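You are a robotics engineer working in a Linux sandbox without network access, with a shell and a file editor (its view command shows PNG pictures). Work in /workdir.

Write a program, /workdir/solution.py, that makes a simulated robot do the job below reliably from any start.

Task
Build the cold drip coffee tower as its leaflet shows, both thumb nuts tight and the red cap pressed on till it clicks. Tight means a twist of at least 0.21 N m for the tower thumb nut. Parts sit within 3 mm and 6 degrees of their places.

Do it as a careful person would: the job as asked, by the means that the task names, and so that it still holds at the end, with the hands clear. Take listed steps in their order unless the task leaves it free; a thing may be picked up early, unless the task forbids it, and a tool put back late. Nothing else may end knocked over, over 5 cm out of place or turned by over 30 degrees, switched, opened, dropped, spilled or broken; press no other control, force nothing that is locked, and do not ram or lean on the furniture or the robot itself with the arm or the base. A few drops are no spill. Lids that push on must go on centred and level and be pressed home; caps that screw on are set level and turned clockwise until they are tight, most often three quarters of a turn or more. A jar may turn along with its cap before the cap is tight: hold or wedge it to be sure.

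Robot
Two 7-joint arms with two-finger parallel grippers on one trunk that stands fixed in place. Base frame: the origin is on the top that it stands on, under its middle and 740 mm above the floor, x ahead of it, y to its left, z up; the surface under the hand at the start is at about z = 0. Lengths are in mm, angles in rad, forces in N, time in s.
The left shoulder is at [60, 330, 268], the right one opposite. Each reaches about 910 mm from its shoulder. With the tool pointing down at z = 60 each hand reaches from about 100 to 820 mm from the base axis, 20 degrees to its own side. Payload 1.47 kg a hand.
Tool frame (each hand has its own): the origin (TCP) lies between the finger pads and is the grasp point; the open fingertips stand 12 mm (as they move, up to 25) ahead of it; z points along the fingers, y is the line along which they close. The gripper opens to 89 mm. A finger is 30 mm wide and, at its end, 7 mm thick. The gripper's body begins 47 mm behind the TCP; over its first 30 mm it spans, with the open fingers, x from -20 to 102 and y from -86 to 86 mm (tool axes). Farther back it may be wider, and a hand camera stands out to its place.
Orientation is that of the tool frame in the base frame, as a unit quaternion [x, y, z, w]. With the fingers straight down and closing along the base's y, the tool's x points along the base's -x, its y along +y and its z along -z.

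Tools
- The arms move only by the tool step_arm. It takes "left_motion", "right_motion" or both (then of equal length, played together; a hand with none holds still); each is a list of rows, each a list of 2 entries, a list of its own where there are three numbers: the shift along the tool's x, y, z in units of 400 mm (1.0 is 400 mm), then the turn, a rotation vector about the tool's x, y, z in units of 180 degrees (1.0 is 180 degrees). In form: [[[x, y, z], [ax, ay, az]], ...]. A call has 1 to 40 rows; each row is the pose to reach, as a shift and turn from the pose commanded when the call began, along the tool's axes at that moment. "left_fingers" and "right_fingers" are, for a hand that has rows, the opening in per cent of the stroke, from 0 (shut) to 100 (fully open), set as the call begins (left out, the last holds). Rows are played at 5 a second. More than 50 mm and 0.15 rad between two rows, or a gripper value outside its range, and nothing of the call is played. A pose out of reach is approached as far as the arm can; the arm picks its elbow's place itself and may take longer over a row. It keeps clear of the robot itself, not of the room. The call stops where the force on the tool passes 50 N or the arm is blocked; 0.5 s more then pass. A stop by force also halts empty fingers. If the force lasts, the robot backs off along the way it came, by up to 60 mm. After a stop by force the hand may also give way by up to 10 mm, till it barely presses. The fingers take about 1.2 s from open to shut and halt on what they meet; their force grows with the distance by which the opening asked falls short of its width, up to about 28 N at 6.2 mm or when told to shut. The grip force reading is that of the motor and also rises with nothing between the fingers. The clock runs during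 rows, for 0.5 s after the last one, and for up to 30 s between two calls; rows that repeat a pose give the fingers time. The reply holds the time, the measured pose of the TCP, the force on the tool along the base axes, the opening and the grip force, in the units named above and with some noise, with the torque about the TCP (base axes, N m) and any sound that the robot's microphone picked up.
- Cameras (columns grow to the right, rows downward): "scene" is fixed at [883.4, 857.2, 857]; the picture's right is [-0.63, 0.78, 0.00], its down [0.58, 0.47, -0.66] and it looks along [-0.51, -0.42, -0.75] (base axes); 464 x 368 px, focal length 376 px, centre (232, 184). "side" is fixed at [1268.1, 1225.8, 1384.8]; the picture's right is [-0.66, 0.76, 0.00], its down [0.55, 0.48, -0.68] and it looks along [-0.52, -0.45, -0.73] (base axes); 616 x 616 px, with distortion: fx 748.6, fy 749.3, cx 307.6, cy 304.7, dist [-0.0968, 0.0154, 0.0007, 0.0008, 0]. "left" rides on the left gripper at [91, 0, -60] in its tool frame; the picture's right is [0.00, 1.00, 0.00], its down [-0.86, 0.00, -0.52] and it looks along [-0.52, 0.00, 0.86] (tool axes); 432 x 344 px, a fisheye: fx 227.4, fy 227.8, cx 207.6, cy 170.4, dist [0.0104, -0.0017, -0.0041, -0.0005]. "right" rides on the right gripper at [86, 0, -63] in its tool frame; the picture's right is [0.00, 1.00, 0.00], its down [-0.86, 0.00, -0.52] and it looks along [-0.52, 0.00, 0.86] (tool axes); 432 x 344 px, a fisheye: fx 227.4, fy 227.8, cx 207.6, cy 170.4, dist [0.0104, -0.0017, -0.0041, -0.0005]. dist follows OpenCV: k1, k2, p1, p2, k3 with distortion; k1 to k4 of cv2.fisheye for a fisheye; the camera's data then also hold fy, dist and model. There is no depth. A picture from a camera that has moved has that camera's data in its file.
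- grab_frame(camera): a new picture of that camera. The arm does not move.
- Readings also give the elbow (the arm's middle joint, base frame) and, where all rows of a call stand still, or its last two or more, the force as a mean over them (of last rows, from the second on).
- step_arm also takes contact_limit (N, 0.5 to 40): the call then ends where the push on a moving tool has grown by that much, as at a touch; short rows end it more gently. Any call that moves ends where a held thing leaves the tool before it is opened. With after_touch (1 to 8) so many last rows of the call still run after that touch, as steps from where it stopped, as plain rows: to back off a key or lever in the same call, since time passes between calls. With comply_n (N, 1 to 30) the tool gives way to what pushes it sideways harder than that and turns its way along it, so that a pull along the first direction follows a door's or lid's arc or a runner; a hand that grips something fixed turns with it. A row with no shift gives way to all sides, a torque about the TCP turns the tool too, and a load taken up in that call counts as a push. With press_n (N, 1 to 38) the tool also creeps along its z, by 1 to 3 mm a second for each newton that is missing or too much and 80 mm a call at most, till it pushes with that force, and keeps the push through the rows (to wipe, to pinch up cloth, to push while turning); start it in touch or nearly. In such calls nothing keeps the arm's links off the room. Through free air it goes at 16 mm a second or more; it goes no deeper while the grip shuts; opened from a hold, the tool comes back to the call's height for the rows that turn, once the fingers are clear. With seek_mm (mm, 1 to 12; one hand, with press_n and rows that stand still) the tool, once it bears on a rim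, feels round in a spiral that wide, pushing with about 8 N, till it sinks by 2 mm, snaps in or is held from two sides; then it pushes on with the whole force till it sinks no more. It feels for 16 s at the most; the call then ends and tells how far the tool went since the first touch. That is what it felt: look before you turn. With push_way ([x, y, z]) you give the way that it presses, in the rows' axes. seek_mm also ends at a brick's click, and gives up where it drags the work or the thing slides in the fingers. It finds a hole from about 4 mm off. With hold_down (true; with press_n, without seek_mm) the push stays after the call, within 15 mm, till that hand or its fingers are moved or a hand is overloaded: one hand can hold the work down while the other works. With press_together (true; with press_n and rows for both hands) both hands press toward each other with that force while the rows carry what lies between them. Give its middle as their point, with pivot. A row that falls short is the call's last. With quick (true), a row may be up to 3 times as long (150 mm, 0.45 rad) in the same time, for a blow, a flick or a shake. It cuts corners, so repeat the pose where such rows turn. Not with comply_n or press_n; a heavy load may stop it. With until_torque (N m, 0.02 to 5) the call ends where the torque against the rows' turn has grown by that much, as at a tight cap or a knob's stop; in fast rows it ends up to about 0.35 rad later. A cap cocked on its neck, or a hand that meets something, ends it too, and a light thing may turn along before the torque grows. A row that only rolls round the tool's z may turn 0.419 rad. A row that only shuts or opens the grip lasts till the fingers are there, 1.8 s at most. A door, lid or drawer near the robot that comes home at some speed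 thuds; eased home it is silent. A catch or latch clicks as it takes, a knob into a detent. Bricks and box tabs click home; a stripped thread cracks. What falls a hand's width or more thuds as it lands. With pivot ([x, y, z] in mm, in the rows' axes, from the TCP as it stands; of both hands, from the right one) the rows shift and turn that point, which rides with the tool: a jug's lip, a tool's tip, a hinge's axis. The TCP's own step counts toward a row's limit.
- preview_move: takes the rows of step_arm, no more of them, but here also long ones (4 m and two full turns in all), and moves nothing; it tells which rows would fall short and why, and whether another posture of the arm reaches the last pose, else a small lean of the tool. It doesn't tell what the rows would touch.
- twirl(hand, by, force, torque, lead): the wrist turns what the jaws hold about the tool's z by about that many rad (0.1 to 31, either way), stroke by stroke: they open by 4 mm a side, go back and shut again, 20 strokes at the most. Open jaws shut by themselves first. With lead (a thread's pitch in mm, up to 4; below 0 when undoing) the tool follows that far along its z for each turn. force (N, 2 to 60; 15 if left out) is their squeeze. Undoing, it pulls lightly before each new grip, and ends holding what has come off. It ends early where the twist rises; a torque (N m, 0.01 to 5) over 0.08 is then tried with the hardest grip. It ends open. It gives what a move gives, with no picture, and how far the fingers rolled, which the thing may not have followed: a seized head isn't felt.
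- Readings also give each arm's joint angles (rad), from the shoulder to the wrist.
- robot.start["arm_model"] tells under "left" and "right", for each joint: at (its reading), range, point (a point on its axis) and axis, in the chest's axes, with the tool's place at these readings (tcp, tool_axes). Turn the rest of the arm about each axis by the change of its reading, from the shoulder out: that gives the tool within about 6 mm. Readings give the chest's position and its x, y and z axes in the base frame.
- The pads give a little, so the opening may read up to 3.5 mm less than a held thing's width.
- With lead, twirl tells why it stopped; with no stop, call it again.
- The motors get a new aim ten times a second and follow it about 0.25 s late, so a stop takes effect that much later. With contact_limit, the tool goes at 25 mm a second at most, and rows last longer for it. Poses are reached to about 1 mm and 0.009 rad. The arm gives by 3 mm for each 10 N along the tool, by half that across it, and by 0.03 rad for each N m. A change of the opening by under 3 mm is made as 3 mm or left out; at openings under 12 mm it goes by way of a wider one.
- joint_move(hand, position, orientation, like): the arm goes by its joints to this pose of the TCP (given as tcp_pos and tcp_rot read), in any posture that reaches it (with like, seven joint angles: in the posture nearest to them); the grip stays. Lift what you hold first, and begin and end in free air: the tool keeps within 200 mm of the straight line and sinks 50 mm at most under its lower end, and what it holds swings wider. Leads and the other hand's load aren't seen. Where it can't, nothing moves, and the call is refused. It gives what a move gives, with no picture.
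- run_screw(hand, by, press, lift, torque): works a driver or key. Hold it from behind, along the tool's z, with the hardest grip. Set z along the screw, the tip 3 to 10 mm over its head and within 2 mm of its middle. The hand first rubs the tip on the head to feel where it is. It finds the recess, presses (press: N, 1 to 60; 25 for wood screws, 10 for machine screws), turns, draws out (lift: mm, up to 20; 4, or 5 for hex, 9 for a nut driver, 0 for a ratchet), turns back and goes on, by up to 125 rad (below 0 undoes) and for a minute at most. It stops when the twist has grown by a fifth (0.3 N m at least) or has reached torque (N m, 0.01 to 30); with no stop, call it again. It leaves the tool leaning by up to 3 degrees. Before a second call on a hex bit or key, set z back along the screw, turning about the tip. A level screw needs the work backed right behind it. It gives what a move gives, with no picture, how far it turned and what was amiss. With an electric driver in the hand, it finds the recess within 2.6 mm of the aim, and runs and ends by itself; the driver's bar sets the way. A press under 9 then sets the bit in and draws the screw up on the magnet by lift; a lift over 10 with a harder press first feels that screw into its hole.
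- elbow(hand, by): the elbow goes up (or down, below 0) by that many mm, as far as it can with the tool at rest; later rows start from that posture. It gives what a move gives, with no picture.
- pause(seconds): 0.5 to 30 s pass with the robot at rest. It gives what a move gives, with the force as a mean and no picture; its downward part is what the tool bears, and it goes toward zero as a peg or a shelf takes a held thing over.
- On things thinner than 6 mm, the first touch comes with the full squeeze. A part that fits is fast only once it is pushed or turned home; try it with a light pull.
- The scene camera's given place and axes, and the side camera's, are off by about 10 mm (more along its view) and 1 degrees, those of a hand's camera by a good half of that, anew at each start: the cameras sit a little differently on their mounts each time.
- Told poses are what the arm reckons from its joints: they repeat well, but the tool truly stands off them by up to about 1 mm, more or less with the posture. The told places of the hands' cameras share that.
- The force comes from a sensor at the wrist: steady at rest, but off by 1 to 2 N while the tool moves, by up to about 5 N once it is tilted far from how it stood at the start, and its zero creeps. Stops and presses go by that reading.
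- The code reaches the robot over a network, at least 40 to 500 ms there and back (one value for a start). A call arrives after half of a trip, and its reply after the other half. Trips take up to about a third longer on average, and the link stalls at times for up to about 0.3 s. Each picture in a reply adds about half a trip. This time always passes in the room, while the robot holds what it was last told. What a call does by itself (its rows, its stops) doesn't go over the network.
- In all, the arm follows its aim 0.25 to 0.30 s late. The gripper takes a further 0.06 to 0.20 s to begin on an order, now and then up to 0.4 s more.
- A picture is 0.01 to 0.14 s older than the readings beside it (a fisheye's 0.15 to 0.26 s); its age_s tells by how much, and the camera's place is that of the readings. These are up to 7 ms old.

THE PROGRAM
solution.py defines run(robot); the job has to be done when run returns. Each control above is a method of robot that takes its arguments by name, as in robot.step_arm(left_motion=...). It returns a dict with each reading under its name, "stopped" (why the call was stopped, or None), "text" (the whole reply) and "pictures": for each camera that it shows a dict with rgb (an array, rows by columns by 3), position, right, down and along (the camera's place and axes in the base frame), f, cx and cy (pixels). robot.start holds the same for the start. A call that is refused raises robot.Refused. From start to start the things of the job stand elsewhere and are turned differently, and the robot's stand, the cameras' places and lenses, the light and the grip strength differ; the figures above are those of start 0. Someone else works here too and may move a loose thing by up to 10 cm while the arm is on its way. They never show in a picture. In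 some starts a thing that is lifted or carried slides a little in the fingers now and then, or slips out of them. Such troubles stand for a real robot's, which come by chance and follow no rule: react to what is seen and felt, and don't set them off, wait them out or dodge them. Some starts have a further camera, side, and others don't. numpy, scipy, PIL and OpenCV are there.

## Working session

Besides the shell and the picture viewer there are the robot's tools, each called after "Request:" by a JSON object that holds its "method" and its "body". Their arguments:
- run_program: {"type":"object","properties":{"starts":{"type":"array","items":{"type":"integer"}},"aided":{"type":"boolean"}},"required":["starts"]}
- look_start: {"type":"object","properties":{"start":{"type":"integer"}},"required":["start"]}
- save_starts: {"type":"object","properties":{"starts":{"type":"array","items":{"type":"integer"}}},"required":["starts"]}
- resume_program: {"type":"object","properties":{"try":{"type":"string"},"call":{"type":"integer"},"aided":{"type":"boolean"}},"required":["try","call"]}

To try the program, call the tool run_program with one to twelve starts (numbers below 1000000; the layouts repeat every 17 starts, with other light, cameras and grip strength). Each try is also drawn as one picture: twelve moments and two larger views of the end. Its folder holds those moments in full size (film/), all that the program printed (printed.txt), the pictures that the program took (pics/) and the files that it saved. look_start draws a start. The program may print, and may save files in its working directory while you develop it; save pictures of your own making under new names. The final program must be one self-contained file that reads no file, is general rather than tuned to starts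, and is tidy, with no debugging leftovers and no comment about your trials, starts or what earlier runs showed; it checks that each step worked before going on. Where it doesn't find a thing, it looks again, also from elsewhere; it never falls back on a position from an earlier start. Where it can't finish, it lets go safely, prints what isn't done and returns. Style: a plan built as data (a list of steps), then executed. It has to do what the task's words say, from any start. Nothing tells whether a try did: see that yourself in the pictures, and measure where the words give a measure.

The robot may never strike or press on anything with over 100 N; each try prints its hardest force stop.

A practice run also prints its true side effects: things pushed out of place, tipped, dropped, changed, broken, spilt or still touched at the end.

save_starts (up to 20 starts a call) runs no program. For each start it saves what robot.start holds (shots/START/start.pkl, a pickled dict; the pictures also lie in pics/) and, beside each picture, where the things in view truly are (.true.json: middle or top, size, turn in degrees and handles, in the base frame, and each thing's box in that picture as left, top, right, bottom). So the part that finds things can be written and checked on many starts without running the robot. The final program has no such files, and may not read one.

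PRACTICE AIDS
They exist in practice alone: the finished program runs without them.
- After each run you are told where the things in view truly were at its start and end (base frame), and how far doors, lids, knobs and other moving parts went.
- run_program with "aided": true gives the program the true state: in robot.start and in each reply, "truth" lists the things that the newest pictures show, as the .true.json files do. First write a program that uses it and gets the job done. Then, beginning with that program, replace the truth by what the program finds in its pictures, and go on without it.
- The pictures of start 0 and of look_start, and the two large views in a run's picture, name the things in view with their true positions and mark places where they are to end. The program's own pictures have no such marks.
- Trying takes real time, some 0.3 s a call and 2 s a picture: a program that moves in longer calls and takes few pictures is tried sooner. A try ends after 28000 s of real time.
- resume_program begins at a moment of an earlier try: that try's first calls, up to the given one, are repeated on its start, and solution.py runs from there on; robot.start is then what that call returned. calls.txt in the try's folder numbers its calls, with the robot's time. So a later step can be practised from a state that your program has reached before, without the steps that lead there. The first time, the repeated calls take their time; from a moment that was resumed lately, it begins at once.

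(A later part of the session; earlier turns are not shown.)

```bash
cd /workdir && cat dev/src/80_plan.py; cat dev/devrun.py dev/rec.py dev/mk.py
```

```text
# ---------------------------------------------------------------- the job

@dataclass(frozen=True)
class Step:
    action: str
    kind: str
    mate: str              # what takes the part
    seat: float            # height of its foot in its place
    ledges: tuple = ()     # heights of its foot at which it may catch on the way there
    x: float = 0.0         # along the base, from its middle
    play: float = 0.0      # how far it can safely be set off its mate's middle

    def __str__(self):
        return f"{self.action} the {self.kind}" + ("" if not self.x else " on one post" if self.x < 0 else " on the other post")


PLAN = [
    Step("set", "carafe", "base", 20, (24.2,)),
    Step("set", "shelf", "posts", 106, (212,)),
    Step("set", "cup", "shelf", 92, (118,), play=0.6),
    Step("set", "sieve", "cup", 96, (146,), play=0.5),
    Step("set", "spreader", "cup", 140, (160, 146), play=0.6),
    Step("set", "sleeve", "posts", 118, (212,), -POST),
    Step("set", "sleeve", "posts", 118, (212,), POST),
    Step("set", "shelf", "posts", 184, (212,)),
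    Step("set", "nut", "posts", 203.5, (212,), -POST),
    Step("tighten", "nut", "posts", 196, x=-POST),
    Step("set", "nut", "posts", 203.5, (212,), POST),
    Step("tighten", "nut", "posts", 196, x=POST),
    Step("set", "jar", "shelf", 178, (196,), play=0.6),
    Step("set", "valve", "jar", 182, (246, 185.5), play=0.4),
    Step("set", "lid", "jar", 240, (269, 261, 246), play=0.5),
    Step("set", "cap", "valve", 263, (269,)),
    Step("press", "cap", "valve", 262),
]
TRIES = 10
HARDEST_PUSH = 43.0


class Builder:
    """Carries out the steps of the plan."""

    def __init__(self, robot):
        self.bench = Bench(robot)
        self.scout = Scout(self.bench)
        self.hands = Hands(self.bench, self.scout)

    def carry_out(self, step):
        """Tries a step till it works; where room is short, by narrower ways and then by those that have failed before."""
        bench = self.bench
        bench.cramped = False
        for _ in range(TRIES):
            try:
                self.empty_hands()
                return getattr(self, step.action)(step)
            except Lost:
                raise
            except Trouble as trouble:
                print(f"{step}: {trouble}")
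                if isinstance(trouble, Cramped):
                    for arm in bench.arms if bench.cramped else []:
                        arm.shunned.clear()
                    bench.cramped = True
        raise Trouble(f"gave up after {TRIES} tries")

    def find(self, kind):
        """The part of a kind that is nearest to the base; one that has fallen over is stood up first."""
        bench = self.bench
        for _ in range(5):
            for wanted in ("base", kind):
                if wanted in bench.missing:
                    self.scout.hunt(wanted)
            parts = [part for part in bench.loose if part.kind == kind]
            if not parts or not bench.tower:
                raise Lost(f"the {kind if bench.tower else 'base'} is nowhere to be seen")
            part = min(parts, key=lambda part: (part.pose.tilt < 0.5, np.linalg.norm(part.pose.p - bench.base.pose.p)))
            if part.pose.tilt < 0.5:
                return part
            self.hands.stand_up(part)
        raise Trouble(f"the {kind} does not stay upright")

    def set(self, step):
        bench, hands, part = self.bench, self.hands, self.find(step.kind)
        errand = hands.fetch(part, hands.place_of(step), step.ledges[0] - step.seat + HOVER)
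        arm, bench.link.heard = errand.arm, ""
        try:
            hands.seat(arm, step, errand.place)
        except Slip as slip:
            print(f"{step}: {slip}")
        hands.let_go(arm)
        part.pose = hands.place_of(step)
        if self.inspect(arm, part)[0] < BORNE_OUT:
            arm.move(arm.aim.raised(30), rest=2)
            if self.inspect(arm, part)[0] < BORNE_OUT:
                self.scout.forget(part)
                raise Trouble(f"the {part.kind} is not to be seen in its place")
        part.pose = hands.place_of(step)
        bench.loose.remove(part)
        bench.tower.append(part)

    def inspect(self, arm, part, rises=(0,)):
        """Measures a part of the tower, which may stand higher than thought by any of these; gives agreement and pose."""
        view = arm.look()
        self.scout.follow_tower(view)
        spread = np.array([1, 1, 1.5, 0, 0, 0.01 * (part.kind == "shelf")])
        return best_fit([view], part.kind, [part.pose.raised(rise) for rise in rises], spread, self.bench.besides(part))

    def built(self, step):
        place = self.hands.place_of(step).p
        return min((part for part in self.bench.tower if part.kind == step.kind), key=lambda part: np.linalg.norm(part.pose.p - place))

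    def go_over(self, part, grasp, opening, rolling=False):
        """Brings the arm that can best get at a part of the tower (and roll about it) to just over it."""
        bench, bare = self.bench, hand_balls(opening)
        goals = [pose @ grasp.tool for pose in likenesses(part.kind, part.pose)]
        options = [(way.cost + 0.1 * np.abs(way.top - arm.q) @ JOINT_COST + abs(arm.reach(part.pose.p) - 420) / 300, arm, way)
                   for arm in bench.arms for way in bench.approaches(arm, goals, bare, bare, part)]
        least, best = np.inf, None
        for cost, arm, way in sorted(options, key=lambda option: option[0]):
            if rolling and cost < least:
                cost += 4 / (sum(bench.roll_room(arm, way.bottom, way.goal, bare, part)) + 0.05) - 1.4
            if cost < least:
                least, best = cost, (arm, way)
        if not best:
            raise Cramped(f"no arm can get at the {part.kind}")
        arm, way = best
        bench.travel(arm, way.top)
        arm.fingers(opening)
        arm.move(way.goal.raised(22), step=20, rest=2)
        return arm

    def tighten(self, step):
        """Runs a nut down its thread, looking at it between rounds of strokes, till it takes the twist."""
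        nut, grasp = self.built(step), grasps("nut")[0]
        opening = grasp.opening(10)
        arm, tight = self.go_over(nut, grasp, opening, rolling=True), False
        for _ in range(6):
            score, seen = self.inspect(arm, nut, step.seat - nut.pose.p[2] + np.arange(4) * 2.5)
            if score < BORNE_OUT:
                raise Trouble("the nut is not to be seen on its post")
            left = np.clip(seen.p[2] - step.seat, 0, 7.5)
            nut.pose = self.hands.place_of(step).raised(left)
            if tight and left < 2.5:
                return
            middle = Pose(upright(*seen.p[:2], step.seat + 3)(grasp.tool.p), fingers_down(arm.aim.yaw))
            arm.move(middle, step=4, contact_limit=6)
            tight = self.hands.screw(arm, nut, middle, left / LEAD)
            arm.fingers(opening)
            arm.move(middle.raised(24), step=8, rest=2)
        raise Trouble("the nut does not get tight")

    def press(self, step):
        """Pushes on the cap with the shut fingers, a little harder each time and straight down, till it clicks."""
        link, cap = self.bench.link, self.built(step)
        if link.clicked:
            return
        top = grasp_at(14.9 * UP, fingers_down(0), 0)
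        arm = self.go_over(cap, top, 0)
        score, seen = self.inspect(arm, cap, (-3, 0, 3))
        if score < BORNE_OUT:
            raise Trouble("the cap is not to be seen on the valve")
        goal = Pose(seen(top.tool.p), arm.aim.R)
        arm.move(goal.raised(5), step=5, rest=2, contact_limit=6)
        idle = arm.read("contact_force")[2]
        arm.glide(goal.raised(-6), step=1, contact_limit=4)
        aims, touch = [arm.aim], arm.tool.p
        while not link.clicked and len(aims) < 16 and arm.read("contact_force")[2] - idle < HARDEST_PUSH:
            aims.append(aims[-1].shifted(0.8 * (touch - arm.tool.p) * FLAT - 1.3 * UP))
            if arm.glide(aims[-1], rest=1):
                break
            arm.aim = aims[-1]
        arm.glide_through([aim for aim in aims[::-1] if aim.p[2] >= arm.aim.p[2]] + [aims[0].raised(2)])
        arm.move(goal.raised(25), step=10, rest=2)
        if not link.clicked:
            raise Trouble("the cap did not click")

    def empty_hands(self):
        """Sets down what a hand still holds."""
        for arm in self.bench.arms:
            if arm.load and not arm.holding:
                self.scout.forget(arm.load)
                arm.load = None
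            elif arm.load:
                self.hands.put_away(arm)
            elif arm.read("gripper_force") > 10 and arm.opening > 3:
                self.hands.let_go(arm)

    def withdraw(self):
        """Leaves both hands empty and clear of the work."""
        for move in (self.empty_hands, self.hands.unload, *(functools.partial(self.bench.make_way, arm) for arm in self.bench.arms)):
            try:
                move()
            except Trouble as trouble:
                print(f"While clearing the hands: {trouble}")


def run(robot):
    builder, left = Builder(robot), list(PLAN)
    try:
        builder.scout.survey()
        while left:
            builder.carry_out(left[0])
            left.pop(0)
    except Trouble as trouble:
        print(f"Stopped: {trouble}.")
    builder.withdraw()
    print("Not done: " + "; ".join(map(str, left)) if left else "The tower is built.")
np.set_printoptions(precision=1, suppress=True, linewidth=200)
_run=run; _carry=Builder.carry_out; STOP=None; SKIP=set(); _R=[None]; _B=[None]
def note(*a): open('notes.txt','a').write(' '.join(map(str,a))+'\n')
_KEY={'base':'base','carafe':'carafe','shelf':'shelf','cup':'cup','sieve':'sieve','spreader':'spreader','sleeve':'sleeve','nut':'nut','jar':'water jar','valve':'drip valve','lid':'lid','cap':'cap'}
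def true_of(kind,p):
    for n,k,r in _R[0].log[::-1]:
        if n=='grab_frame':
            T=[t for t in r.get('truth',[]) if t['name'].endswith(_KEY[kind])]
            if not T: return '(no truth)'
            t=min(T,key=lambda t:np.linalg.norm(np.r_[t['centre'][:2],t['foot_top_z'][0]]-p)); return f"err {p-np.r_[t['centre'][:2],t['foot_top_z'][0]]} true z {t['foot_top_z'][0]} tilt {t['tilt']}"
def _dump(tag,**k):
    B=_B[0].bench; P=lambda p:None if p is None else (p.p,p.R)
    with open('looks.pkl','ab') as f: pickle.dump(dict(tag=tag,n=_R[0].n,tower=[(t.kind,P(t.pose)) for t in B.tower],loose=[(t.kind,P(t.pose)) for t in B.loose],furniture=[(t.kind,P(t.pose)) for t in B.furniture],top=B.top,room=B.room,missing=list(B.missing),arms=[dict(mount=P(a.mount.pose),paint=a.mount.paint,hold=P(a.hold),load=a.load and B.loose.index(a.load) if a.load in B.loose else None,rest=a.rest) for a in B.arms],**k),f)
def _wrap(cls,name,say):
    f=getattr(cls,name)
    def g(self,*a,**k):
        if name in('inspect','sight_load','confirm','sight'): _dump(name)
        r=f(self,*a,**k); note('  ',_R[0].n,name,*say(self,r,*a)); return r
    setattr(cls,name,g)
_wrap(Builder,'inspect',lambda s,r,arm,part,*a:(part.kind,round(float(r[0]),2),'seen-thought',r[1].p-part.pose.p,true_of(part.kind,r[1].p)))
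_wrap(Hands,'sight_load',lambda s,r,arm,*a:(round(float(r),2),'hold',arm.hold.p,'tilt',round(np.degrees(arm.load.pose.tilt),1),true_of(arm.load.kind,arm.load.pose.p)))
_wrap(Hands,'confirm',lambda s,r,arm,part:(arm.side,true_of(part.kind,part.pose.p)))
_wrap(Hands,'sight',lambda s,r,arm,step:('place-base',r.p-s.place_of(step).p,'base',true_of('base',s.bench.base.pose.p)))
_wrap(Hands,'lower',lambda s,r,arm,*a:(round(float(r),1),'F',arm.read('contact_force')))
_wrap(Hands,'carry',lambda s,r,arm,*a:(arm.side,np.round(arm.q,1)))
def _co(self,step):
    R=self.bench.link.robot; _B[0]=self
    if STOP and str(step).startswith(STOP): raise Trouble('dev stop')
    note(f'== {R.n} {self.bench.link.reading["time_s"]:.0f}s {step}'); _dump('step',step=str(step))
    if step.kind in SKIP: return
    try: return _carry(self,step)
    except Trouble as e:
        print('GAVE UP',step,e)
        raise
        SKIP.update({'cup':['sieve','spreader'],'jar':['valve','lid','cap'],'valve':['cap'],'cap':['cap']}.get(step.kind,[]))
        if step.kind=='nut' and step.action=='set': SKIP.add('nut')
        self.empty_hands()
Builder.carry_out=_co
_print=print
def print(*a,**k):
    note('PRINT',_R[0].n,*a); _print(f'[{_R[0].n}]',*[str(x)[:170] for x in a],**k)
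    if 'slipped' in str(a):
        _R[0].pause(seconds=3)
        for c in ('scene','left'): _R[0].grab_frame(camera=c)
def run(robot):
    _R[0]=Rec(robot)
    _run(_R[0])
import pickle, time as _time
REPLAY=None
class Rec:
    """development recorder; with REPLAY=(run folder, call) it feeds the logged replies first"""
    def __init__(s, robot):
        s._r=robot; s.Refused=robot.Refused; s.old=[]; s.start=robot.start
        if REPLAY:
            log=[]
            with open(f'/workdir/runs/{REPLAY[0]}/log.pkl','rb') as f:
                while len(log)<=REPLAY[1]: log.append(pickle.load(f))
            s.start=log[0][2]; s.old=log[1:]
        s.log=[]; s.f=open('log.pkl','wb'); s.add(('start',{},s.start))
    def add(s,e): s.log.append((e[0],None,{'truth':e[2].get('truth',[])})); pickle.dump(e,s.f); s.f.flush()
    def __getattr__(s,name):
        f=getattr(s._r,name)
        def g(**kw):
            if s.old:
                n,k,r=s.old.pop(0)
                assert n==name,(n,name,len(s.log))
                if not s.old: print('---- live from here',flush=True)
            else:
                try: r=f(**kw)
                except s.Refused as e: r={'refused':str(e)}
            s.add((name,kw,r))
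            if 'refused' in r: raise s.Refused(r['refused'])
            return r
        return g
    @property
    def n(s): return len(s.log)-1
"""solution.py = src parts + dev additions"""
import sys,glob
src=''.join(open(f).read() for f in sorted(glob.glob('/workdir/dev/src/*.py')))
for f in sys.argv[1:]: src+='\n\n'+(f if '=' in f else open('/workdir/dev/'+f).read())
open('/workdir/solution.py','w').write(src)
compile(src,'s','exec')
```

```bash
cd /workdir/dev && cat par.sh && timeout 550 ./par.sh fake3.py 2 3 2>&1 | tail -20; cd /workdir && python dev/mk.py rec.py devrun.py && tail -3 solution.py
```

```text
#!/bin/bash
# par.sh script args... : splits the args over two processes
export OMP_NUM_THREADS=1 OPENBLAS_NUM_THREADS=1 OPENCV_FOR_THREADS_NUM=1
s=$1; shift; a=("$@"); [ ${#a[@]} = 0 ] && a=($(seq 0 16)); h=$(( (${#a[@]}+1)/2 ))
python $s ${a[@]:0:h} > /tmp/o1.txt 2>&1 &
[ ${#a[@]} -gt 1 ] && python $s ${a[@]:h} > /tmp/o2.txt 2>&1 || : ; wait; cat /tmp/o1.txt; [ ${#a[@]} -gt 1 ] && cat /tmp/o2.txt
ok 2 [303. 313.] | 741s odd 0 cpu 36
ok 3 [274. 323.] | 799s odd 0 cpu 37
def run(robot):
    _R[0]=Rec(robot)
    _run(_R[0])
```

Request:
{"method": "run_program", "body": {"starts": [206,207,231,233,235,238,240,242,245,247], "aided": true}}

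```text
start 206: the program ran to its end; ended at 1520 s after 718 calls; force stops 0; side effects: none; picture: runs/031_start206/film.png
truly, at the start (base frame, mm): drip tower base middle [302.0, 313.0, 106.0], turned 91.0 degrees; amber carafe middle [469.0, 355.0, 33.0], turned 87.0 degrees; tower shelf middle [509.0, 41.0, 6.0], turned 87.0 degrees; white filter cup middle [471.0, 232.0, 27.0], turned -121.0 degrees; stemmed sieve middle [169.0, 302.0, 32.0], turned 168.0 degrees; black drip spreader middle [386.0, -53.0, 8.0], turned -170.0 degrees; brass post sleeve middle [202.0, 219.0, 33.0], turned 166.0 degrees; brass post sleeve middle [206.0, 405.0, 33.0], turned -25.0 degrees; tower shelf middle [285.0, 566.0, 6.0], turned 175.0 degrees; clear water jar middle [435.0, 517.0, 34.0], turned 140.0 degrees; drip valve middle [537.0, 316.0, 44.0], turned 130.0 degrees; wooden jar lid middle [504.0, 778.0, 8.0], turned -63.0 degrees; tower thumb nut middle [413.0, 64.0, 8.0], turned -153.0 degrees; tower thumb nut middle [297.0, 706.0, 8.0], turned -56.0 degrees; red valve cap middle [373.0, 704.0, 8.0], turned -156.0 degrees; cold drip tower leaflet middle [36.0, 652.0, 133.0], turned 100.0 degrees
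truly, at the end (base frame, mm): drip tower base middle [301.0, 314.0, 106.0], turned 91.0 degrees; amber carafe middle [301.0, 314.0, 53.0], turned 13.0 degrees; tower shelf middle [301.0, 314.0, 190.0], turned 91.0 degrees; white filter cup middle [301.0, 313.0, 119.0], turned -167.0 degrees; stemmed sieve middle [301.0, 314.0, 128.0], turned 154.0 degrees; black drip spreader middle [301.0, 314.0, 147.0], turned -160.0 degrees; brass post sleeve middle [300.0, 384.0, 151.0], turned -141.0 degrees; brass post sleeve middle [302.0, 243.0, 151.0], turned -49.0 degrees; tower shelf middle [301.0, 314.0, 112.0], turned 91.0 degrees; clear water jar middle [302.0, 314.0, 212.0], turned 82.0 degrees; drip valve middle [302.0, 314.0, 226.0], turned 176.0 degrees; wooden jar lid middle [302.0, 313.0, 248.0], turned -81.0 degrees; tower thumb nut middle [302.0, 244.0, 203.0], turned 68.0 degrees; tower thumb nut middle [300.0, 384.0, 203.0], turned -135.0 degrees; red valve cap middle [302.0, 314.0, 270.0], turned -170.0 degrees; cold drip tower leaflet middle [36.0, 652.0, 133.0], turned 100.0 degrees
[279] set the nut on one post: the nut slipped out of the fingers
[718] The tower is built.

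start 207: the program ran to its end; ended at 1128 s after 627 calls; force stops 0; side effects: none; picture: runs/031_start207/film.png
truly, at the start (base frame, mm): drip tower base middle [274.0, 326.0, 106.0], turned -76.0 degrees; amber carafe middle [255.0, 32.0, 33.0], turned -116.0 degrees; tower shelf middle [128.0, 131.0, 6.0], turned -178.0 degrees; white filter cup middle [101.0, -48.0, 27.0], turned -142.0 degrees; stemmed sieve middle [190.0, -66.0, 32.0], turned -8.0 degrees; black drip spreader middle [407.0, -37.0, 8.0], turned 167.0 degrees; brass post sleeve middle [338.0, -109.0, 33.0], turned 160.0 degrees; brass post sleeve middle [403.0, 138.0, 33.0], turned 127.0 degrees; tower shelf middle [512.0, 213.0, 6.0], turned 60.0 degrees; clear water jar middle [705.0, 365.0, 34.0], turned -87.0 degrees; drip valve middle [771.0, 407.0, 44.0], turned 118.0 degrees; wooden jar lid middle [669.0, 574.0, 8.0], turned -128.0 degrees; tower thumb nut middle [432.0, 50.0, 8.0], turned -110.0 degrees; tower thumb nut middle [472.0, 424.0, 8.0], turned 31.0 degrees; red valve cap middle [583.0, 137.0, 8.0], turned -73.0 degrees; cold drip tower leaflet middle [421.0, 658.0, 133.0], turned 44.0 degrees
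truly, at the end (base frame, mm): drip tower base middle [275.0, 327.0, 106.0], turned -75.0 degrees; amber carafe middle [276.0, 327.0, 53.0], turned -52.0 degrees; tower shelf middle [275.0, 328.0, 112.0], turned -75.0 degrees; white filter cup middle [277.0, 328.0, 119.0], turned -37.0 degrees; stemmed sieve middle [277.0, 328.0, 128.0], turned 82.0 degrees; black drip spreader middle [276.0, 327.0, 147.0], turned -118.0 degrees; brass post sleeve middle [258.0, 395.0, 151.0], turned -119.0 degrees; brass post sleeve middle [293.0, 259.0, 151.0], turned 172.0 degrees; tower shelf middle [275.0, 327.0, 190.0], turned 104.0 degrees; clear water jar middle [275.0, 328.0, 212.0], turned -73.0 degrees; drip valve middle [276.0, 327.0, 226.0], turned 165.0 degrees; wooden jar lid middle [275.0, 328.0, 248.0], turned -129.0 degrees; tower thumb nut middle [257.0, 395.0, 203.0], turned -27.0 degrees; tower thumb nut middle [292.0, 259.0, 203.0], turned -7.0 degrees; red valve cap middle [276.0, 327.0, 270.0], turned -29.0 degrees; cold drip tower leaflet middle [421.0, 658.0, 133.0], turned 44.0 degrees
[513] set the valve: the valve has slid in the fingers
[627] The tower is built.

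start 231: the program ran to its end; ended at 1049 s after 607 calls; force stops 0; side effects: none; picture: runs/031_start231/film.png
truly, at the start (base frame, mm): drip tower base middle [195.0, 2.0, 106.0], turned 174.0 degrees; amber carafe middle [319.0, -176.0, 33.0], turned -22.0 degrees; tower shelf middle [-49.0, -188.0, 6.0], turned 44.0 degrees; white filter cup middle [357.0, -84.0, 27.0], turned 5.0 degrees; stemmed sieve middle [241.0, -383.0, 32.0], turned 81.0 degrees; black drip spreader middle [394.0, -309.0, 8.0], turned 79.0 degrees; brass post sleeve middle [371.0, 96.0, 33.0], turned -48.0 degrees; brass post sleeve middle [322.0, 339.0, 33.0], turned 74.0 degrees; tower shelf middle [168.0, 255.0, 6.0], turned 90.0 degrees; clear water jar middle [296.0, 180.0, 34.0], turned -146.0 degrees; drip valve middle [348.0, -2.0, 44.0], turned -144.0 degrees; wooden jar lid middle [213.0, 438.0, 8.0], turned -172.0 degrees; tower thumb nut middle [179.0, -101.0, 8.0], turned 164.0 degrees; tower thumb nut middle [422.0, 210.0, 8.0], turned 112.0 degrees; red valve cap middle [356.0, 423.0, 8.0], turned 171.0 degrees
truly, at the end (base frame, mm): drip tower base middle [195.0, 3.0, 106.0], turned 173.0 degrees; amber carafe middle [196.0, 3.0, 53.0], turned -27.0 degrees; tower shelf middle [195.0, 3.0, 190.0], turned 173.0 degrees; white filter cup middle [195.0, 2.0, 119.0], turned 28.0 degrees; stemmed sieve middle [195.0, 3.0, 128.0], turned -179.0 degrees; black drip spreader middle [196.0, 2.0, 147.0], turned 149.0 degrees; brass post sleeve middle [265.0, -5.0, 151.0], turned -63.0 degrees; brass post sleeve middle [126.0, 11.0, 151.0], turned 2.0 degrees; tower shelf middle [195.0, 3.0, 112.0], turned 173.0 degrees; clear water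 jar middle [196.0, 4.0, 212.0], turned -137.0 degrees; drip valve middle [196.0, 3.0, 226.0], turned -121.0 degrees; wooden jar lid middle [197.0, 3.0, 248.0], turned 62.0 degrees; tower thumb nut middle [265.0, -5.0, 203.0], turned -149.0 degrees; tower thumb nut middle [126.0, 11.0, 203.0], turned 130.0 degrees; red valve cap middle [196.0, 3.0, 270.0], turned 87.0 degrees
[41] set the carafe: the carafe is not where it was
[607] The tower is built.

start 233: the program ran to its end; ended at 1151 s after 620 calls; force stops 0; side effects: none; picture: runs/031_start233/film.png
truly, at the start (base frame, mm): drip tower base middle [240.0, 285.0, 106.0], turned 84.0 degrees; amber carafe middle [230.0, -101.0, 33.0], turned 85.0 degrees; tower shelf middle [68.0, 153.0, 6.0], turned 88.0 degrees; white filter cup middle [172.0, -8.0, 27.0], turned -19.0 degrees; stemmed sieve middle [398.0, 4.0, 32.0], turned 164.0 degrees; black drip spreader middle [271.0, -187.0, 8.0], turned 96.0 degrees; brass post sleeve middle [214.0, 58.0, 33.0], turned 67.0 degrees; brass post sleeve middle [90.0, 462.0, 33.0], turned -138.0 degrees; tower shelf middle [181.0, 625.0, 6.0], turned -110.0 degrees; clear water jar middle [363.0, 282.0, 34.0], turned -82.0 degrees; drip valve middle [440.0, 389.0, 44.0], turned 152.0 degrees; wooden jar lid middle [215.0, 460.0, 8.0], turned -94.0 degrees; tower thumb nut middle [210.0, 118.0, 8.0], turned 165.0 degrees; tower thumb nut middle [397.0, 596.0, 8.0], turned 118.0 degrees; red valve cap middle [391.0, 454.0, 8.0], turned -97.0 degrees; cold drip tower leaflet middle [-146.0, 489.0, 133.0], turned 79.0 degrees
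truly, at the end (base frame, mm): drip tower base middle [240.0, 285.0, 106.0], turned 84.0 degrees; amber carafe middle [239.0, 285.0, 53.0], turned 172.0 degrees; tower shelf middle [240.0, 285.0, 112.0], turned -96.0 degrees; white filter cup middle [241.0, 285.0, 119.0], turned -9.0 degrees; stemmed sieve middle [241.0, 286.0, 128.0], turned -157.0 degrees; black drip spreader middle [241.0, 285.0, 147.0], turned 150.0 degrees; brass post sleeve middle [232.0, 215.0, 151.0], turned 92.0 degrees; brass post sleeve middle [247.0, 355.0, 151.0], turned 168.0 degrees; tower shelf middle [240.0, 285.0, 190.0], turned -96.0 degrees; clear water jar middle [241.0, 285.0, 212.0], turned -76.0 degrees; drip valve middle [241.0, 285.0, 226.0], turned 132.0 degrees; wooden jar lid middle [241.0, 285.0, 248.0], turned -130.0 degrees; tower thumb nut middle [233.0, 215.0, 203.0], turned 139.0 degrees; tower thumb nut middle [246.0, 355.0, 203.0], turned 39.0 degrees; red valve cap middle [241.0, 285.0, 270.0], turned -135.0 degrees
[620] The tower is built.

start 235: the program ran to its end; ended at 1036 s after 569 calls; force stops 0; side effects: none; picture: runs/031_start235/film.png
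truly, at the start (base frame, mm): drip tower base middle [286.0, 296.0, 106.0], turned 17.0 degrees; amber carafe middle [479.0, 339.0, 33.0], turned -106.0 degrees; tower shelf middle [257.0, 147.0, 6.0], turned -7.0 degrees; white filter cup middle [410.0, 98.0, 27.0], turned 175.0 degrees; stemmed sieve middle [321.0, -18.0, 32.0], turned -93.0 degrees; black drip spreader middle [350.0, -139.0, 8.0], turned 124.0 degrees; brass post sleeve middle [472.0, 595.0, 33.0], turned 78.0 degrees; brass post sleeve middle [358.0, 711.0, 33.0], turned -62.0 degrees; tower shelf middle [211.0, 601.0, 6.0], turned 88.0 degrees; clear water jar middle [514.0, 213.0, 34.0], turned -66.0 degrees; drip valve middle [281.0, 464.0, 44.0], turned 55.0 degrees; wooden jar lid middle [393.0, 631.0, 8.0], turned 138.0 degrees; tower thumb nut middle [205.0, 9.0, 8.0], turned 17.0 degrees; tower thumb nut middle [521.0, 518.0, 8.0], turned -125.0 degrees; red valve cap middle [440.0, 442.0, 8.0], turned -27.0 degrees
truly, at the end (base frame, mm): drip tower base middle [286.0, 296.0, 106.0], turned 16.0 degrees; amber carafe middle [286.0, 295.0, 53.0], turned -105.0 degrees; tower shelf middle [286.0, 296.0, 112.0], turned 16.0 degrees; white filter cup middle [287.0, 296.0, 119.0], turned -153.0 degrees; stemmed sieve middle [287.0, 296.0, 128.0], turned -77.0 degrees; black drip spreader middle [286.0, 295.0, 147.0], turned -55.0 degrees; brass post sleeve middle [219.0, 276.0, 151.0], turned 139.0 degrees; brass post sleeve middle [353.0, 316.0, 151.0], turned -133.0 degrees; tower shelf middle [286.0, 296.0, 190.0], turned 16.0 degrees; clear water jar middle [286.0, 296.0, 212.0], turned -95.0 degrees; drip valve middle [286.0, 296.0, 226.0], turned 26.0 degrees; wooden jar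 lid middle [286.0, 296.0, 248.0], turned 49.0 degrees; tower thumb nut middle [219.0, 276.0, 203.0], turned 68.0 degrees; tower thumb nut middle [353.0, 316.0, 203.0], turned -157.0 degrees; red valve cap middle [286.0, 296.0, 270.0], turned -101.0 degrees; cold drip tower leaflet middle [32.0, 684.0, 133.0], turned 89.0 degrees
[569] The tower is built.

start 238: the program ran to its end; ended at 1015 s after 540 calls; force stops 0; side effects: none; picture: runs/031_start238/film.png
truly, at the start (base frame, mm): drip tower base middle [332.0, 394.0, 106.0], turned 113.0 degrees; amber carafe middle [526.0, 121.0, 33.0], turned -77.0 degrees; tower shelf middle [122.0, 128.0, 6.0], turned -69.0 degrees; white filter cup middle [356.0, 179.0, 27.0], turned -52.0 degrees; stemmed sieve middle [410.0, 70.0, 32.0], turned 134.0 degrees; black drip spreader middle [474.0, -14.0, 8.0], turned 166.0 degrees; brass post sleeve middle [485.0, 339.0, 33.0], turned -158.0 degrees; brass post sleeve middle [469.0, 421.0, 33.0], turned 81.0 degrees; tower shelf middle [308.0, 728.0, 6.0], turned -123.0 degrees; clear water jar middle [475.0, 244.0, 34.0], turned 179.0 degrees; drip valve middle [488.0, 466.0, 44.0], turned 81.0 degrees; wooden jar lid middle [425.0, 576.0, 8.0], turned -65.0 degrees; tower thumb nut middle [207.0, 317.0, 8.0], turned 106.0 degrees; tower thumb nut middle [554.0, 406.0, 8.0], turned 29.0 degrees; red valve cap middle [454.0, 715.0, 8.0], turned 127.0 degrees
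truly, at the end (base frame, mm): drip tower base middle [332.0, 394.0, 106.0], turned 113.0 degrees; amber carafe middle [332.0, 394.0, 53.0], turned -39.0 degrees; tower shelf middle [332.0, 394.0, 190.0], turned -68.0 degrees; white filter cup middle [333.0, 393.0, 119.0], turned -15.0 degrees; stemmed sieve middle [333.0, 393.0, 128.0], turned -148.0 degrees; black drip spreader middle [333.0, 394.0, 147.0], turned -141.0 degrees; brass post sleeve middle [305.0, 459.0, 151.0], turned -125.0 degrees; brass post sleeve middle [359.0, 330.0, 151.0], turned 75.0 degrees; tower shelf middle [332.0, 394.0, 112.0], turned -68.0 degrees; clear water jar middle [332.0, 395.0, 212.0], turned -143.0 degrees; drip valve middle [332.0, 395.0, 226.0], turned 88.0 degrees; wooden jar lid middle [332.0, 394.0, 248.0], turned -43.0 degrees; tower thumb nut middle [359.0, 329.0, 203.0], turned 91.0 degrees; tower thumb nut middle [305.0, 458.0, 203.0], turned 47.0 degrees; red valve cap middle [332.0, 395.0, 270.0], turned 108.0 degrees
[540] The tower is built.

start 240: the program ran to its end; ended at 1108 s after 595 calls; force stops 0; side effects: none; picture: runs/031_start240/film.png
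truly, at the start (base frame, mm): drip tower base middle [303.0, 314.0, 106.0], turned 91.0 degrees; amber carafe middle [469.0, 355.0, 33.0], turned 87.0 degrees; tower shelf middle [509.0, 42.0, 6.0], turned 87.0 degrees; white filter cup middle [471.0, 233.0, 27.0], turned -121.0 degrees; stemmed sieve middle [169.0, 302.0, 32.0], turned 168.0 degrees; black drip spreader middle [386.0, -53.0, 8.0], turned -170.0 degrees; brass post sleeve middle [202.0, 219.0, 33.0], turned 166.0 degrees; brass post sleeve middle [206.0, 405.0, 33.0], turned -25.0 degrees; tower shelf middle [284.0, 567.0, 6.0], turned 175.0 degrees; clear water jar middle [435.0, 517.0, 34.0], turned 140.0 degrees; drip valve middle [536.0, 316.0, 44.0], turned 130.0 degrees; wooden jar lid middle [503.0, 779.0, 8.0], turned -63.0 degrees; tower thumb nut middle [413.0, 64.0, 8.0], turned -153.0 degrees; tower thumb nut middle [296.0, 706.0, 8.0], turned -56.0 degrees; red valve cap middle [373.0, 704.0, 8.0], turned -156.0 degrees; cold drip tower leaflet middle [36.0, 652.0, 133.0], turned 100.0 degrees
truly, at the end (base frame, mm): drip tower base middle [302.0, 314.0, 106.0], turned 91.0 degrees; amber carafe middle [302.0, 314.0, 53.0], turned 13.0 degrees; tower shelf middle [303.0, 315.0, 190.0], turned 91.0 degrees; white filter cup middle [303.0, 314.0, 119.0], turned -150.0 degrees; stemmed sieve middle [302.0, 314.0, 128.0], turned -177.0 degrees; black drip spreader middle [303.0, 315.0, 147.0], turned -153.0 degrees; brass post sleeve middle [301.0, 385.0, 151.0], turned -147.0 degrees; brass post sleeve middle [304.0, 244.0, 151.0], turned -53.0 degrees; tower shelf middle [302.0, 315.0, 112.0], turned 91.0 degrees; clear water jar middle [302.0, 315.0, 212.0], turned 142.0 degrees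; drip valve middle [303.0, 315.0, 226.0], turned -168.0 degrees; wooden jar lid middle [303.0, 315.0, 248.0], turned -76.0 degrees; tower thumb nut middle [304.0, 244.0, 203.0], turned -113.0 degrees; tower thumb nut middle [301.0, 384.0, 203.0], turned -136.0 degrees; red valve cap middle [303.0, 315.0, 270.0], turned -169.0 degrees; cold drip tower leaflet middle [36.0, 652.0, 133.0], turned 100.0 degrees
[595] The tower is built.

start 242: the program ran to its end; ended at 1073 s after 606 calls; force stops 0; side effects: none; picture: runs/031_start242/film.png
truly, at the start (base frame, mm): drip tower base middle [263.0, 292.0, 106.0], turned -156.0 degrees; amber carafe middle [213.0, 444.0, 33.0], turned -164.0 degrees; tower shelf middle [123.0, 122.0, 6.0], turned -173.0 degrees; white filter cup middle [284.0, 37.0, 27.0], turned -81.0 degrees; stemmed sieve middle [450.0, 364.0, 32.0], turned -34.0 degrees; black drip spreader middle [411.0, 60.0, 8.0], turned -88.0 degrees; brass post sleeve middle [494.0, 526.0, 33.0], turned 75.0 degrees; brass post sleeve middle [481.0, 634.0, 33.0], turned -55.0 degrees; tower shelf middle [328.0, 595.0, 6.0], turned -5.0 degrees; clear water jar middle [486.0, 211.0, 34.0], turned -164.0 degrees; drip valve middle [261.0, 714.0, 44.0], turned 40.0 degrees; wooden jar lid middle [521.0, 753.0, 8.0], turned -156.0 degrees; tower thumb nut middle [332.0, 152.0, 8.0], turned 179.0 degrees; tower thumb nut middle [517.0, 466.0, 8.0], turned 147.0 degrees; red valve cap middle [265.0, 520.0, 8.0], turned 141.0 degrees; cold drip tower leaflet middle [58.0, 730.0, 133.0], turned 95.0 degrees
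truly, at the end (base frame, mm): drip tower base middle [262.0, 293.0, 106.0], turned -156.0 degrees; amber carafe middle [263.0, 293.0, 53.0], turned 175.0 degrees; tower shelf middle [263.0, 293.0, 112.0], turned -156.0 degrees; white filter cup middle [263.0, 293.0, 119.0], turned -72.0 degrees; stemmed sieve middle [263.0, 292.0, 128.0], turned -85.0 degrees; black drip spreader middle [263.0, 292.0, 147.0], turned -65.0 degrees; brass post sleeve middle [199.0, 264.0, 151.0], turned 1.0 degrees; brass post sleeve middle [327.0, 321.0, 151.0], turned -134.0 degrees; tower shelf middle [263.0, 293.0, 190.0], turned -156.0 degrees; clear water jar middle [263.0, 293.0, 212.0], turned -170.0 degrees; drip valve middle [264.0, 292.0, 226.0], turned -41.0 degrees; wooden jar lid middle [262.0, 292.0, 248.0], turned 124.0 degrees; tower thumb nut middle [199.0, 264.0, 203.0], turned -177.0 degrees; tower thumb nut middle [326.0, 321.0, 203.0], turned 107.0 degrees; red valve cap middle [264.0, 292.0, 270.0], turned 60.0 degrees; cold drip tower leaflet middle [58.0, 730.0, 133.0], turned 95.0 degrees
[71] set the shelf: there is no free path for the left arm
[301] tighten the nut on one post: there is no free path for the left arm
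[606] The tower is built.

start 245: the program ran to its end; ended at 1144 s after 583 calls; force stops 0; side effects: none; picture: runs/031_start245/film.png
truly, at the start (base frame, mm): drip tower base middle [531.0, 228.0, 106.0], turned 123.0 degrees; amber carafe middle [174.0, 261.0, 33.0], turned -62.0 degrees; tower shelf middle [-17.0, 169.0, 6.0], turned 36.0 degrees; white filter cup middle [272.0, -91.0, 27.0], turned 53.0 degrees; stemmed sieve middle [299.0, 17.0, 32.0], turned 105.0 degrees; black drip spreader middle [133.0, 158.0, 8.0], turned -49.0 degrees; brass post sleeve middle [199.0, 27.0, 33.0], turned 10.0 degrees; brass post sleeve middle [635.0, 315.0, 33.0], turned -99.0 degrees; tower shelf middle [557.0, 484.0, 6.0], turned -137.0 degrees; clear water jar middle [357.0, 350.0, 34.0], turned 0.0 degrees; drip valve middle [444.0, 383.0, 44.0], turned -104.0 degrees; wooden jar lid middle [461.0, 108.0, 8.0], turned -41.0 degrees; tower thumb nut middle [311.0, 127.0, 8.0], turned 46.0 degrees; tower thumb nut middle [221.0, 82.0, 8.0], turned -8.0 degrees; red valve cap middle [693.0, 390.0, 8.0], turned -23.0 degrees; cold drip tower leaflet middle [326.0, 602.0, 133.0], turned 53.0 degrees
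truly, at the end (base frame, mm): drip tower base middle [532.0, 228.0, 106.0], turned 123.0 degrees; amber carafe middle [532.0, 228.0, 53.0], turned -119.0 degrees; tower shelf middle [532.0, 228.0, 190.0], turned -57.0 degrees; white filter cup middle [533.0, 228.0, 119.0], turned 116.0 degrees; stemmed sieve middle [533.0, 228.0, 128.0], turned 152.0 degrees; black drip spreader middle [534.0, 228.0, 147.0], turned -45.0 degrees; brass post sleeve middle [493.0, 286.0, 151.0], turned 71.0 degrees; brass post sleeve middle [570.0, 169.0, 151.0], turned -113.0 degrees; tower shelf middle [532.0, 228.0, 112.0], turned -57.0 degrees; clear water jar middle [533.0, 228.0, 212.0], turned -12.0 degrees; drip valve middle [533.0, 228.0, 226.0], turned -146.0 degrees; wooden jar lid middle [532.0, 228.0, 248.0], turned -9.0 degrees; tower thumb nut middle [570.0, 169.0, 203.0], turned 58.0 degrees; tower thumb nut middle [493.0, 286.0, 203.0], turned 35.0 degrees; red valve cap middle [533.0, 228.0, 270.0], turned -36.0 degrees; cold drip tower leaflet middle [326.0, 602.0, 133.0], turned 53.0 degrees
[583] The tower is built.

start 247: the program ran to its end; ended at 1077 s after 603 calls; force stops 0; side effects: none; picture: runs/031_start247/film.png
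truly, at the start (base frame, mm): drip tower base middle [274.0, 401.0, 106.0], turned -171.0 degrees; amber carafe middle [510.0, 291.0, 33.0], turned -43.0 degrees; tower shelf middle [222.0, 43.0, 6.0], turned -77.0 degrees; white filter cup middle [505.0, -33.0, 27.0], turned 33.0 degrees; stemmed sieve middle [337.0, 133.0, 32.0], turned 110.0 degrees; black drip spreader middle [392.0, -32.0, 8.0], turned -70.0 degrees; brass post sleeve middle [191.0, 211.0, 33.0], turned -148.0 degrees; brass post sleeve middle [520.0, 522.0, 33.0], turned 127.0 degrees; tower shelf middle [244.0, 705.0, 6.0], turned -134.0 degrees; clear water jar middle [405.0, 701.0, 34.0], turned -61.0 degrees; drip valve middle [468.0, 549.0, 44.0], turned 1.0 degrees; wooden jar lid middle [496.0, 429.0, 8.0], turned 145.0 degrees; tower thumb nut middle [297.0, 263.0, 8.0], turned 85.0 degrees; tower thumb nut middle [316.0, 543.0, 8.0], turned 152.0 degrees; red valve cap middle [488.0, 687.0, 8.0], turned -100.0 degrees
truly, at the end (base frame, mm): drip tower base middle [273.0, 401.0, 106.0], turned -171.0 degrees; amber carafe middle [273.0, 402.0, 53.0], turned 71.0 degrees; tower shelf middle [274.0, 401.0, 190.0], turned -171.0 degrees; white filter cup middle [274.0, 403.0, 119.0], turned 117.0 degrees; stemmed sieve middle [274.0, 403.0, 128.0], turned 179.0 degrees; black drip spreader middle [274.0, 402.0, 147.0], turned 14.0 degrees; brass post sleeve middle [205.0, 390.0, 151.0], turned -87.0 degrees; brass post sleeve middle [342.0, 412.0, 151.0], turned 121.0 degrees; tower shelf middle [273.0, 402.0, 112.0], turned 9.0 degrees; clear water jar middle [274.0, 401.0, 212.0], turned -67.0 degrees; drip valve middle [275.0, 402.0, 226.0], turned 40.0 degrees; wooden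 jar lid middle [274.0, 402.0, 248.0], turned -160.0 degrees; tower thumb nut middle [204.0, 390.0, 203.0], turned 99.0 degrees; tower thumb nut middle [343.0, 412.0, 203.0], turned 125.0 degrees; red valve cap middle [275.0, 402.0, 270.0], turned -106.0 degrees
[603] The tower is built.
```

```bash
cd /workdir && python dev/stats.py 031 2>&1 | tail -40; python dev/slips.py 031 2>&1 | tail -20; ls runs/031_start242 | head -20; cat dev/stats.py
```

```text
set carafe | inspect 0.51(240:58) 0.53(206:58) | load 0.53(206:48) 0.53(231:99) | lowers [2, 1, 5, 1, 1, 2, 2, 1, 1, 2] (5, '231') | final (0.5, 1.3) | s 47.0
set shelf | inspect 0.5(206:88) 0.5(235:83) | load 0.62(240:81) 0.62(240:83) | lowers [1, 1, 1, 1, 1, 1, 1, 1, 1, 1, 2, 1, 1, 1, 1, 1, 1, 1, 1, 1] (2, '238') | final (-0.2, 1.0) | s 50.5
set cup | inspect 0.64(242:117) 0.66(206:111) | load 0.55(231:167) 0.57(242:110) | lowers [1, 1, 1, 1, 1, 1, 1, 1, 1, 1] (1, '247') | final (0.3, 0.8) | s 47.5
set sieve | inspect 0.38(238:135) 0.39(235:144) | load 0.39(240:156) 0.41(240:154) | lowers [1, 1, 1, 1, 1, 1, 1, 1, 1, 1] (1, '247') | final (-1.2, 0.3) | s 49.5
set spreader | inspect 0.54(231:231) 0.55(242:183) | load 0.36(231:226) 0.38(231:224) | lowers [1, 1, 1, 1, 1, 1, 1, 1, 1, 1] (1, '247') | final (0.4, 1.2) | s 51.0
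set sleeve | inspect 0.49(238:205) 0.51(233:259) | load 0.51(235:190) 0.52(235:192) | lowers [1, 1, 1, 4, 1, 1, 1, 1, 1, 1, 1, 1, 1, 1, 1, 1, 1, 1, 2, 1] (4, '207') | final (-0.3, 8.0) | s 49.0
set nut | inspect 0.69(247:424) 0.7(240:406) | load 0.45(206:318) 0.58(206:357) | lowers [1, 1, 1, 1, 2, 2, 1, 11, 1, 1, 1, 2, 1, 1, 1, 2, 1, 11, 13, 1] (13, '247') | final (-0.3, 0.6) | s 45.5
tighten nut | inspect 0.69(231:386) 0.69(247:477) | load | lowers  (0, '247') | final  | s 135.5
set jar | inspect 0.49(206:592) 0.49(207:500) | load 0.49(240:483) 0.51(240:485) | lowers [1, 1, 1, 1, 1, 1, 1, 1, 1, 1] (1, '247') | final (0.2, 0.8) | s 49.0
set valve | inspect 0.46(240:514) 0.5(247:528) | load 0.44(206:628) 0.47(242:512) | lowers [1, 1, 1, 1, 1, 1, 1, 1, 1, 1] (1, '247') | final (-0.5, 0.3) | s 47.5
set lid | inspect 0.71(206:667) 0.71(247:552) | load 0.61(231:546) 0.62(231:548) | lowers [1, 1, 1, 1, 1, 1, 1, 1, 1, 1] (1, '247') | final (-0.1, 0.5) | s 53.5
set cap | inspect 0.65(206:694) 0.65(233:602) | load 0.45(206:689) 0.47(247:575) | lowers [1, 1, 1, 1, 1, 1, 1, 1, 1, 1] (1, '247') | final (-0.1, 0.7) | s 47.0
press cap | inspect 0.62(233:607) 0.63(206:699) | load | lowers   | final  | s 
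031_start206 279 step_arm tower thumb nut gripped [412.6, 63.7, 26.7] open 30.0 | call from [412.7, 64.2, 46.8] +2.4s to [436.7, 106.6, 69.9] +4.5s open 0.0 [] -> []
calls.txt
film
film.png
log.pkl
looks.pkl
notes.txt
pics
printed.txt
solution.py
import sys,glob,re,collections,numpy as np
ins=collections.defaultdict(list); low=collections.defaultdict(list); sl=collections.defaultdict(list); dur=collections.defaultdict(list); fin=collections.defaultdict(list)
for p in sorted(glob.glob(f'/workdir/runs/{sys.argv[1]}_start*/notes.txt')):
    st=None; n=0; s=p.split('start')[1][:3]; t0=None
    for l in open(p):
        w=l.split()
        if w[0]=='==':
            if st: low[st].append((n,s)); dur[st].append(float(w[2][:-1])-t0)
            if st and n: fin[st].append(h)
            st=' '.join(w[3:6:2]); n=0; t0=float(w[2][:-1])
        elif w[1]=='inspect': ins[st].append((float(w[3]),s,w[0]))
        elif w[1]=='lower': n+=1; h=float(w[2])
        elif w[1]=='sight_load': sl[st].append((float(w[2]),s,w[0]))
for k in ins: print(k,'| inspect',*[f'{a}({b}:{c})' for a,b,c in sorted(ins[k])[:2]],'| load',*[f'{a}({b}:{c})' for a,b,c in sorted(sl[k])[:2]],'| lowers',[a for a,b in low[k]] if k[:3]=='set' else '',max(low[k],default=''),'| final',(min(fin[k]),max(fin[k])) if fin[k] else '','| s',np.median(dur[k]) if dur[k] else '')
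```

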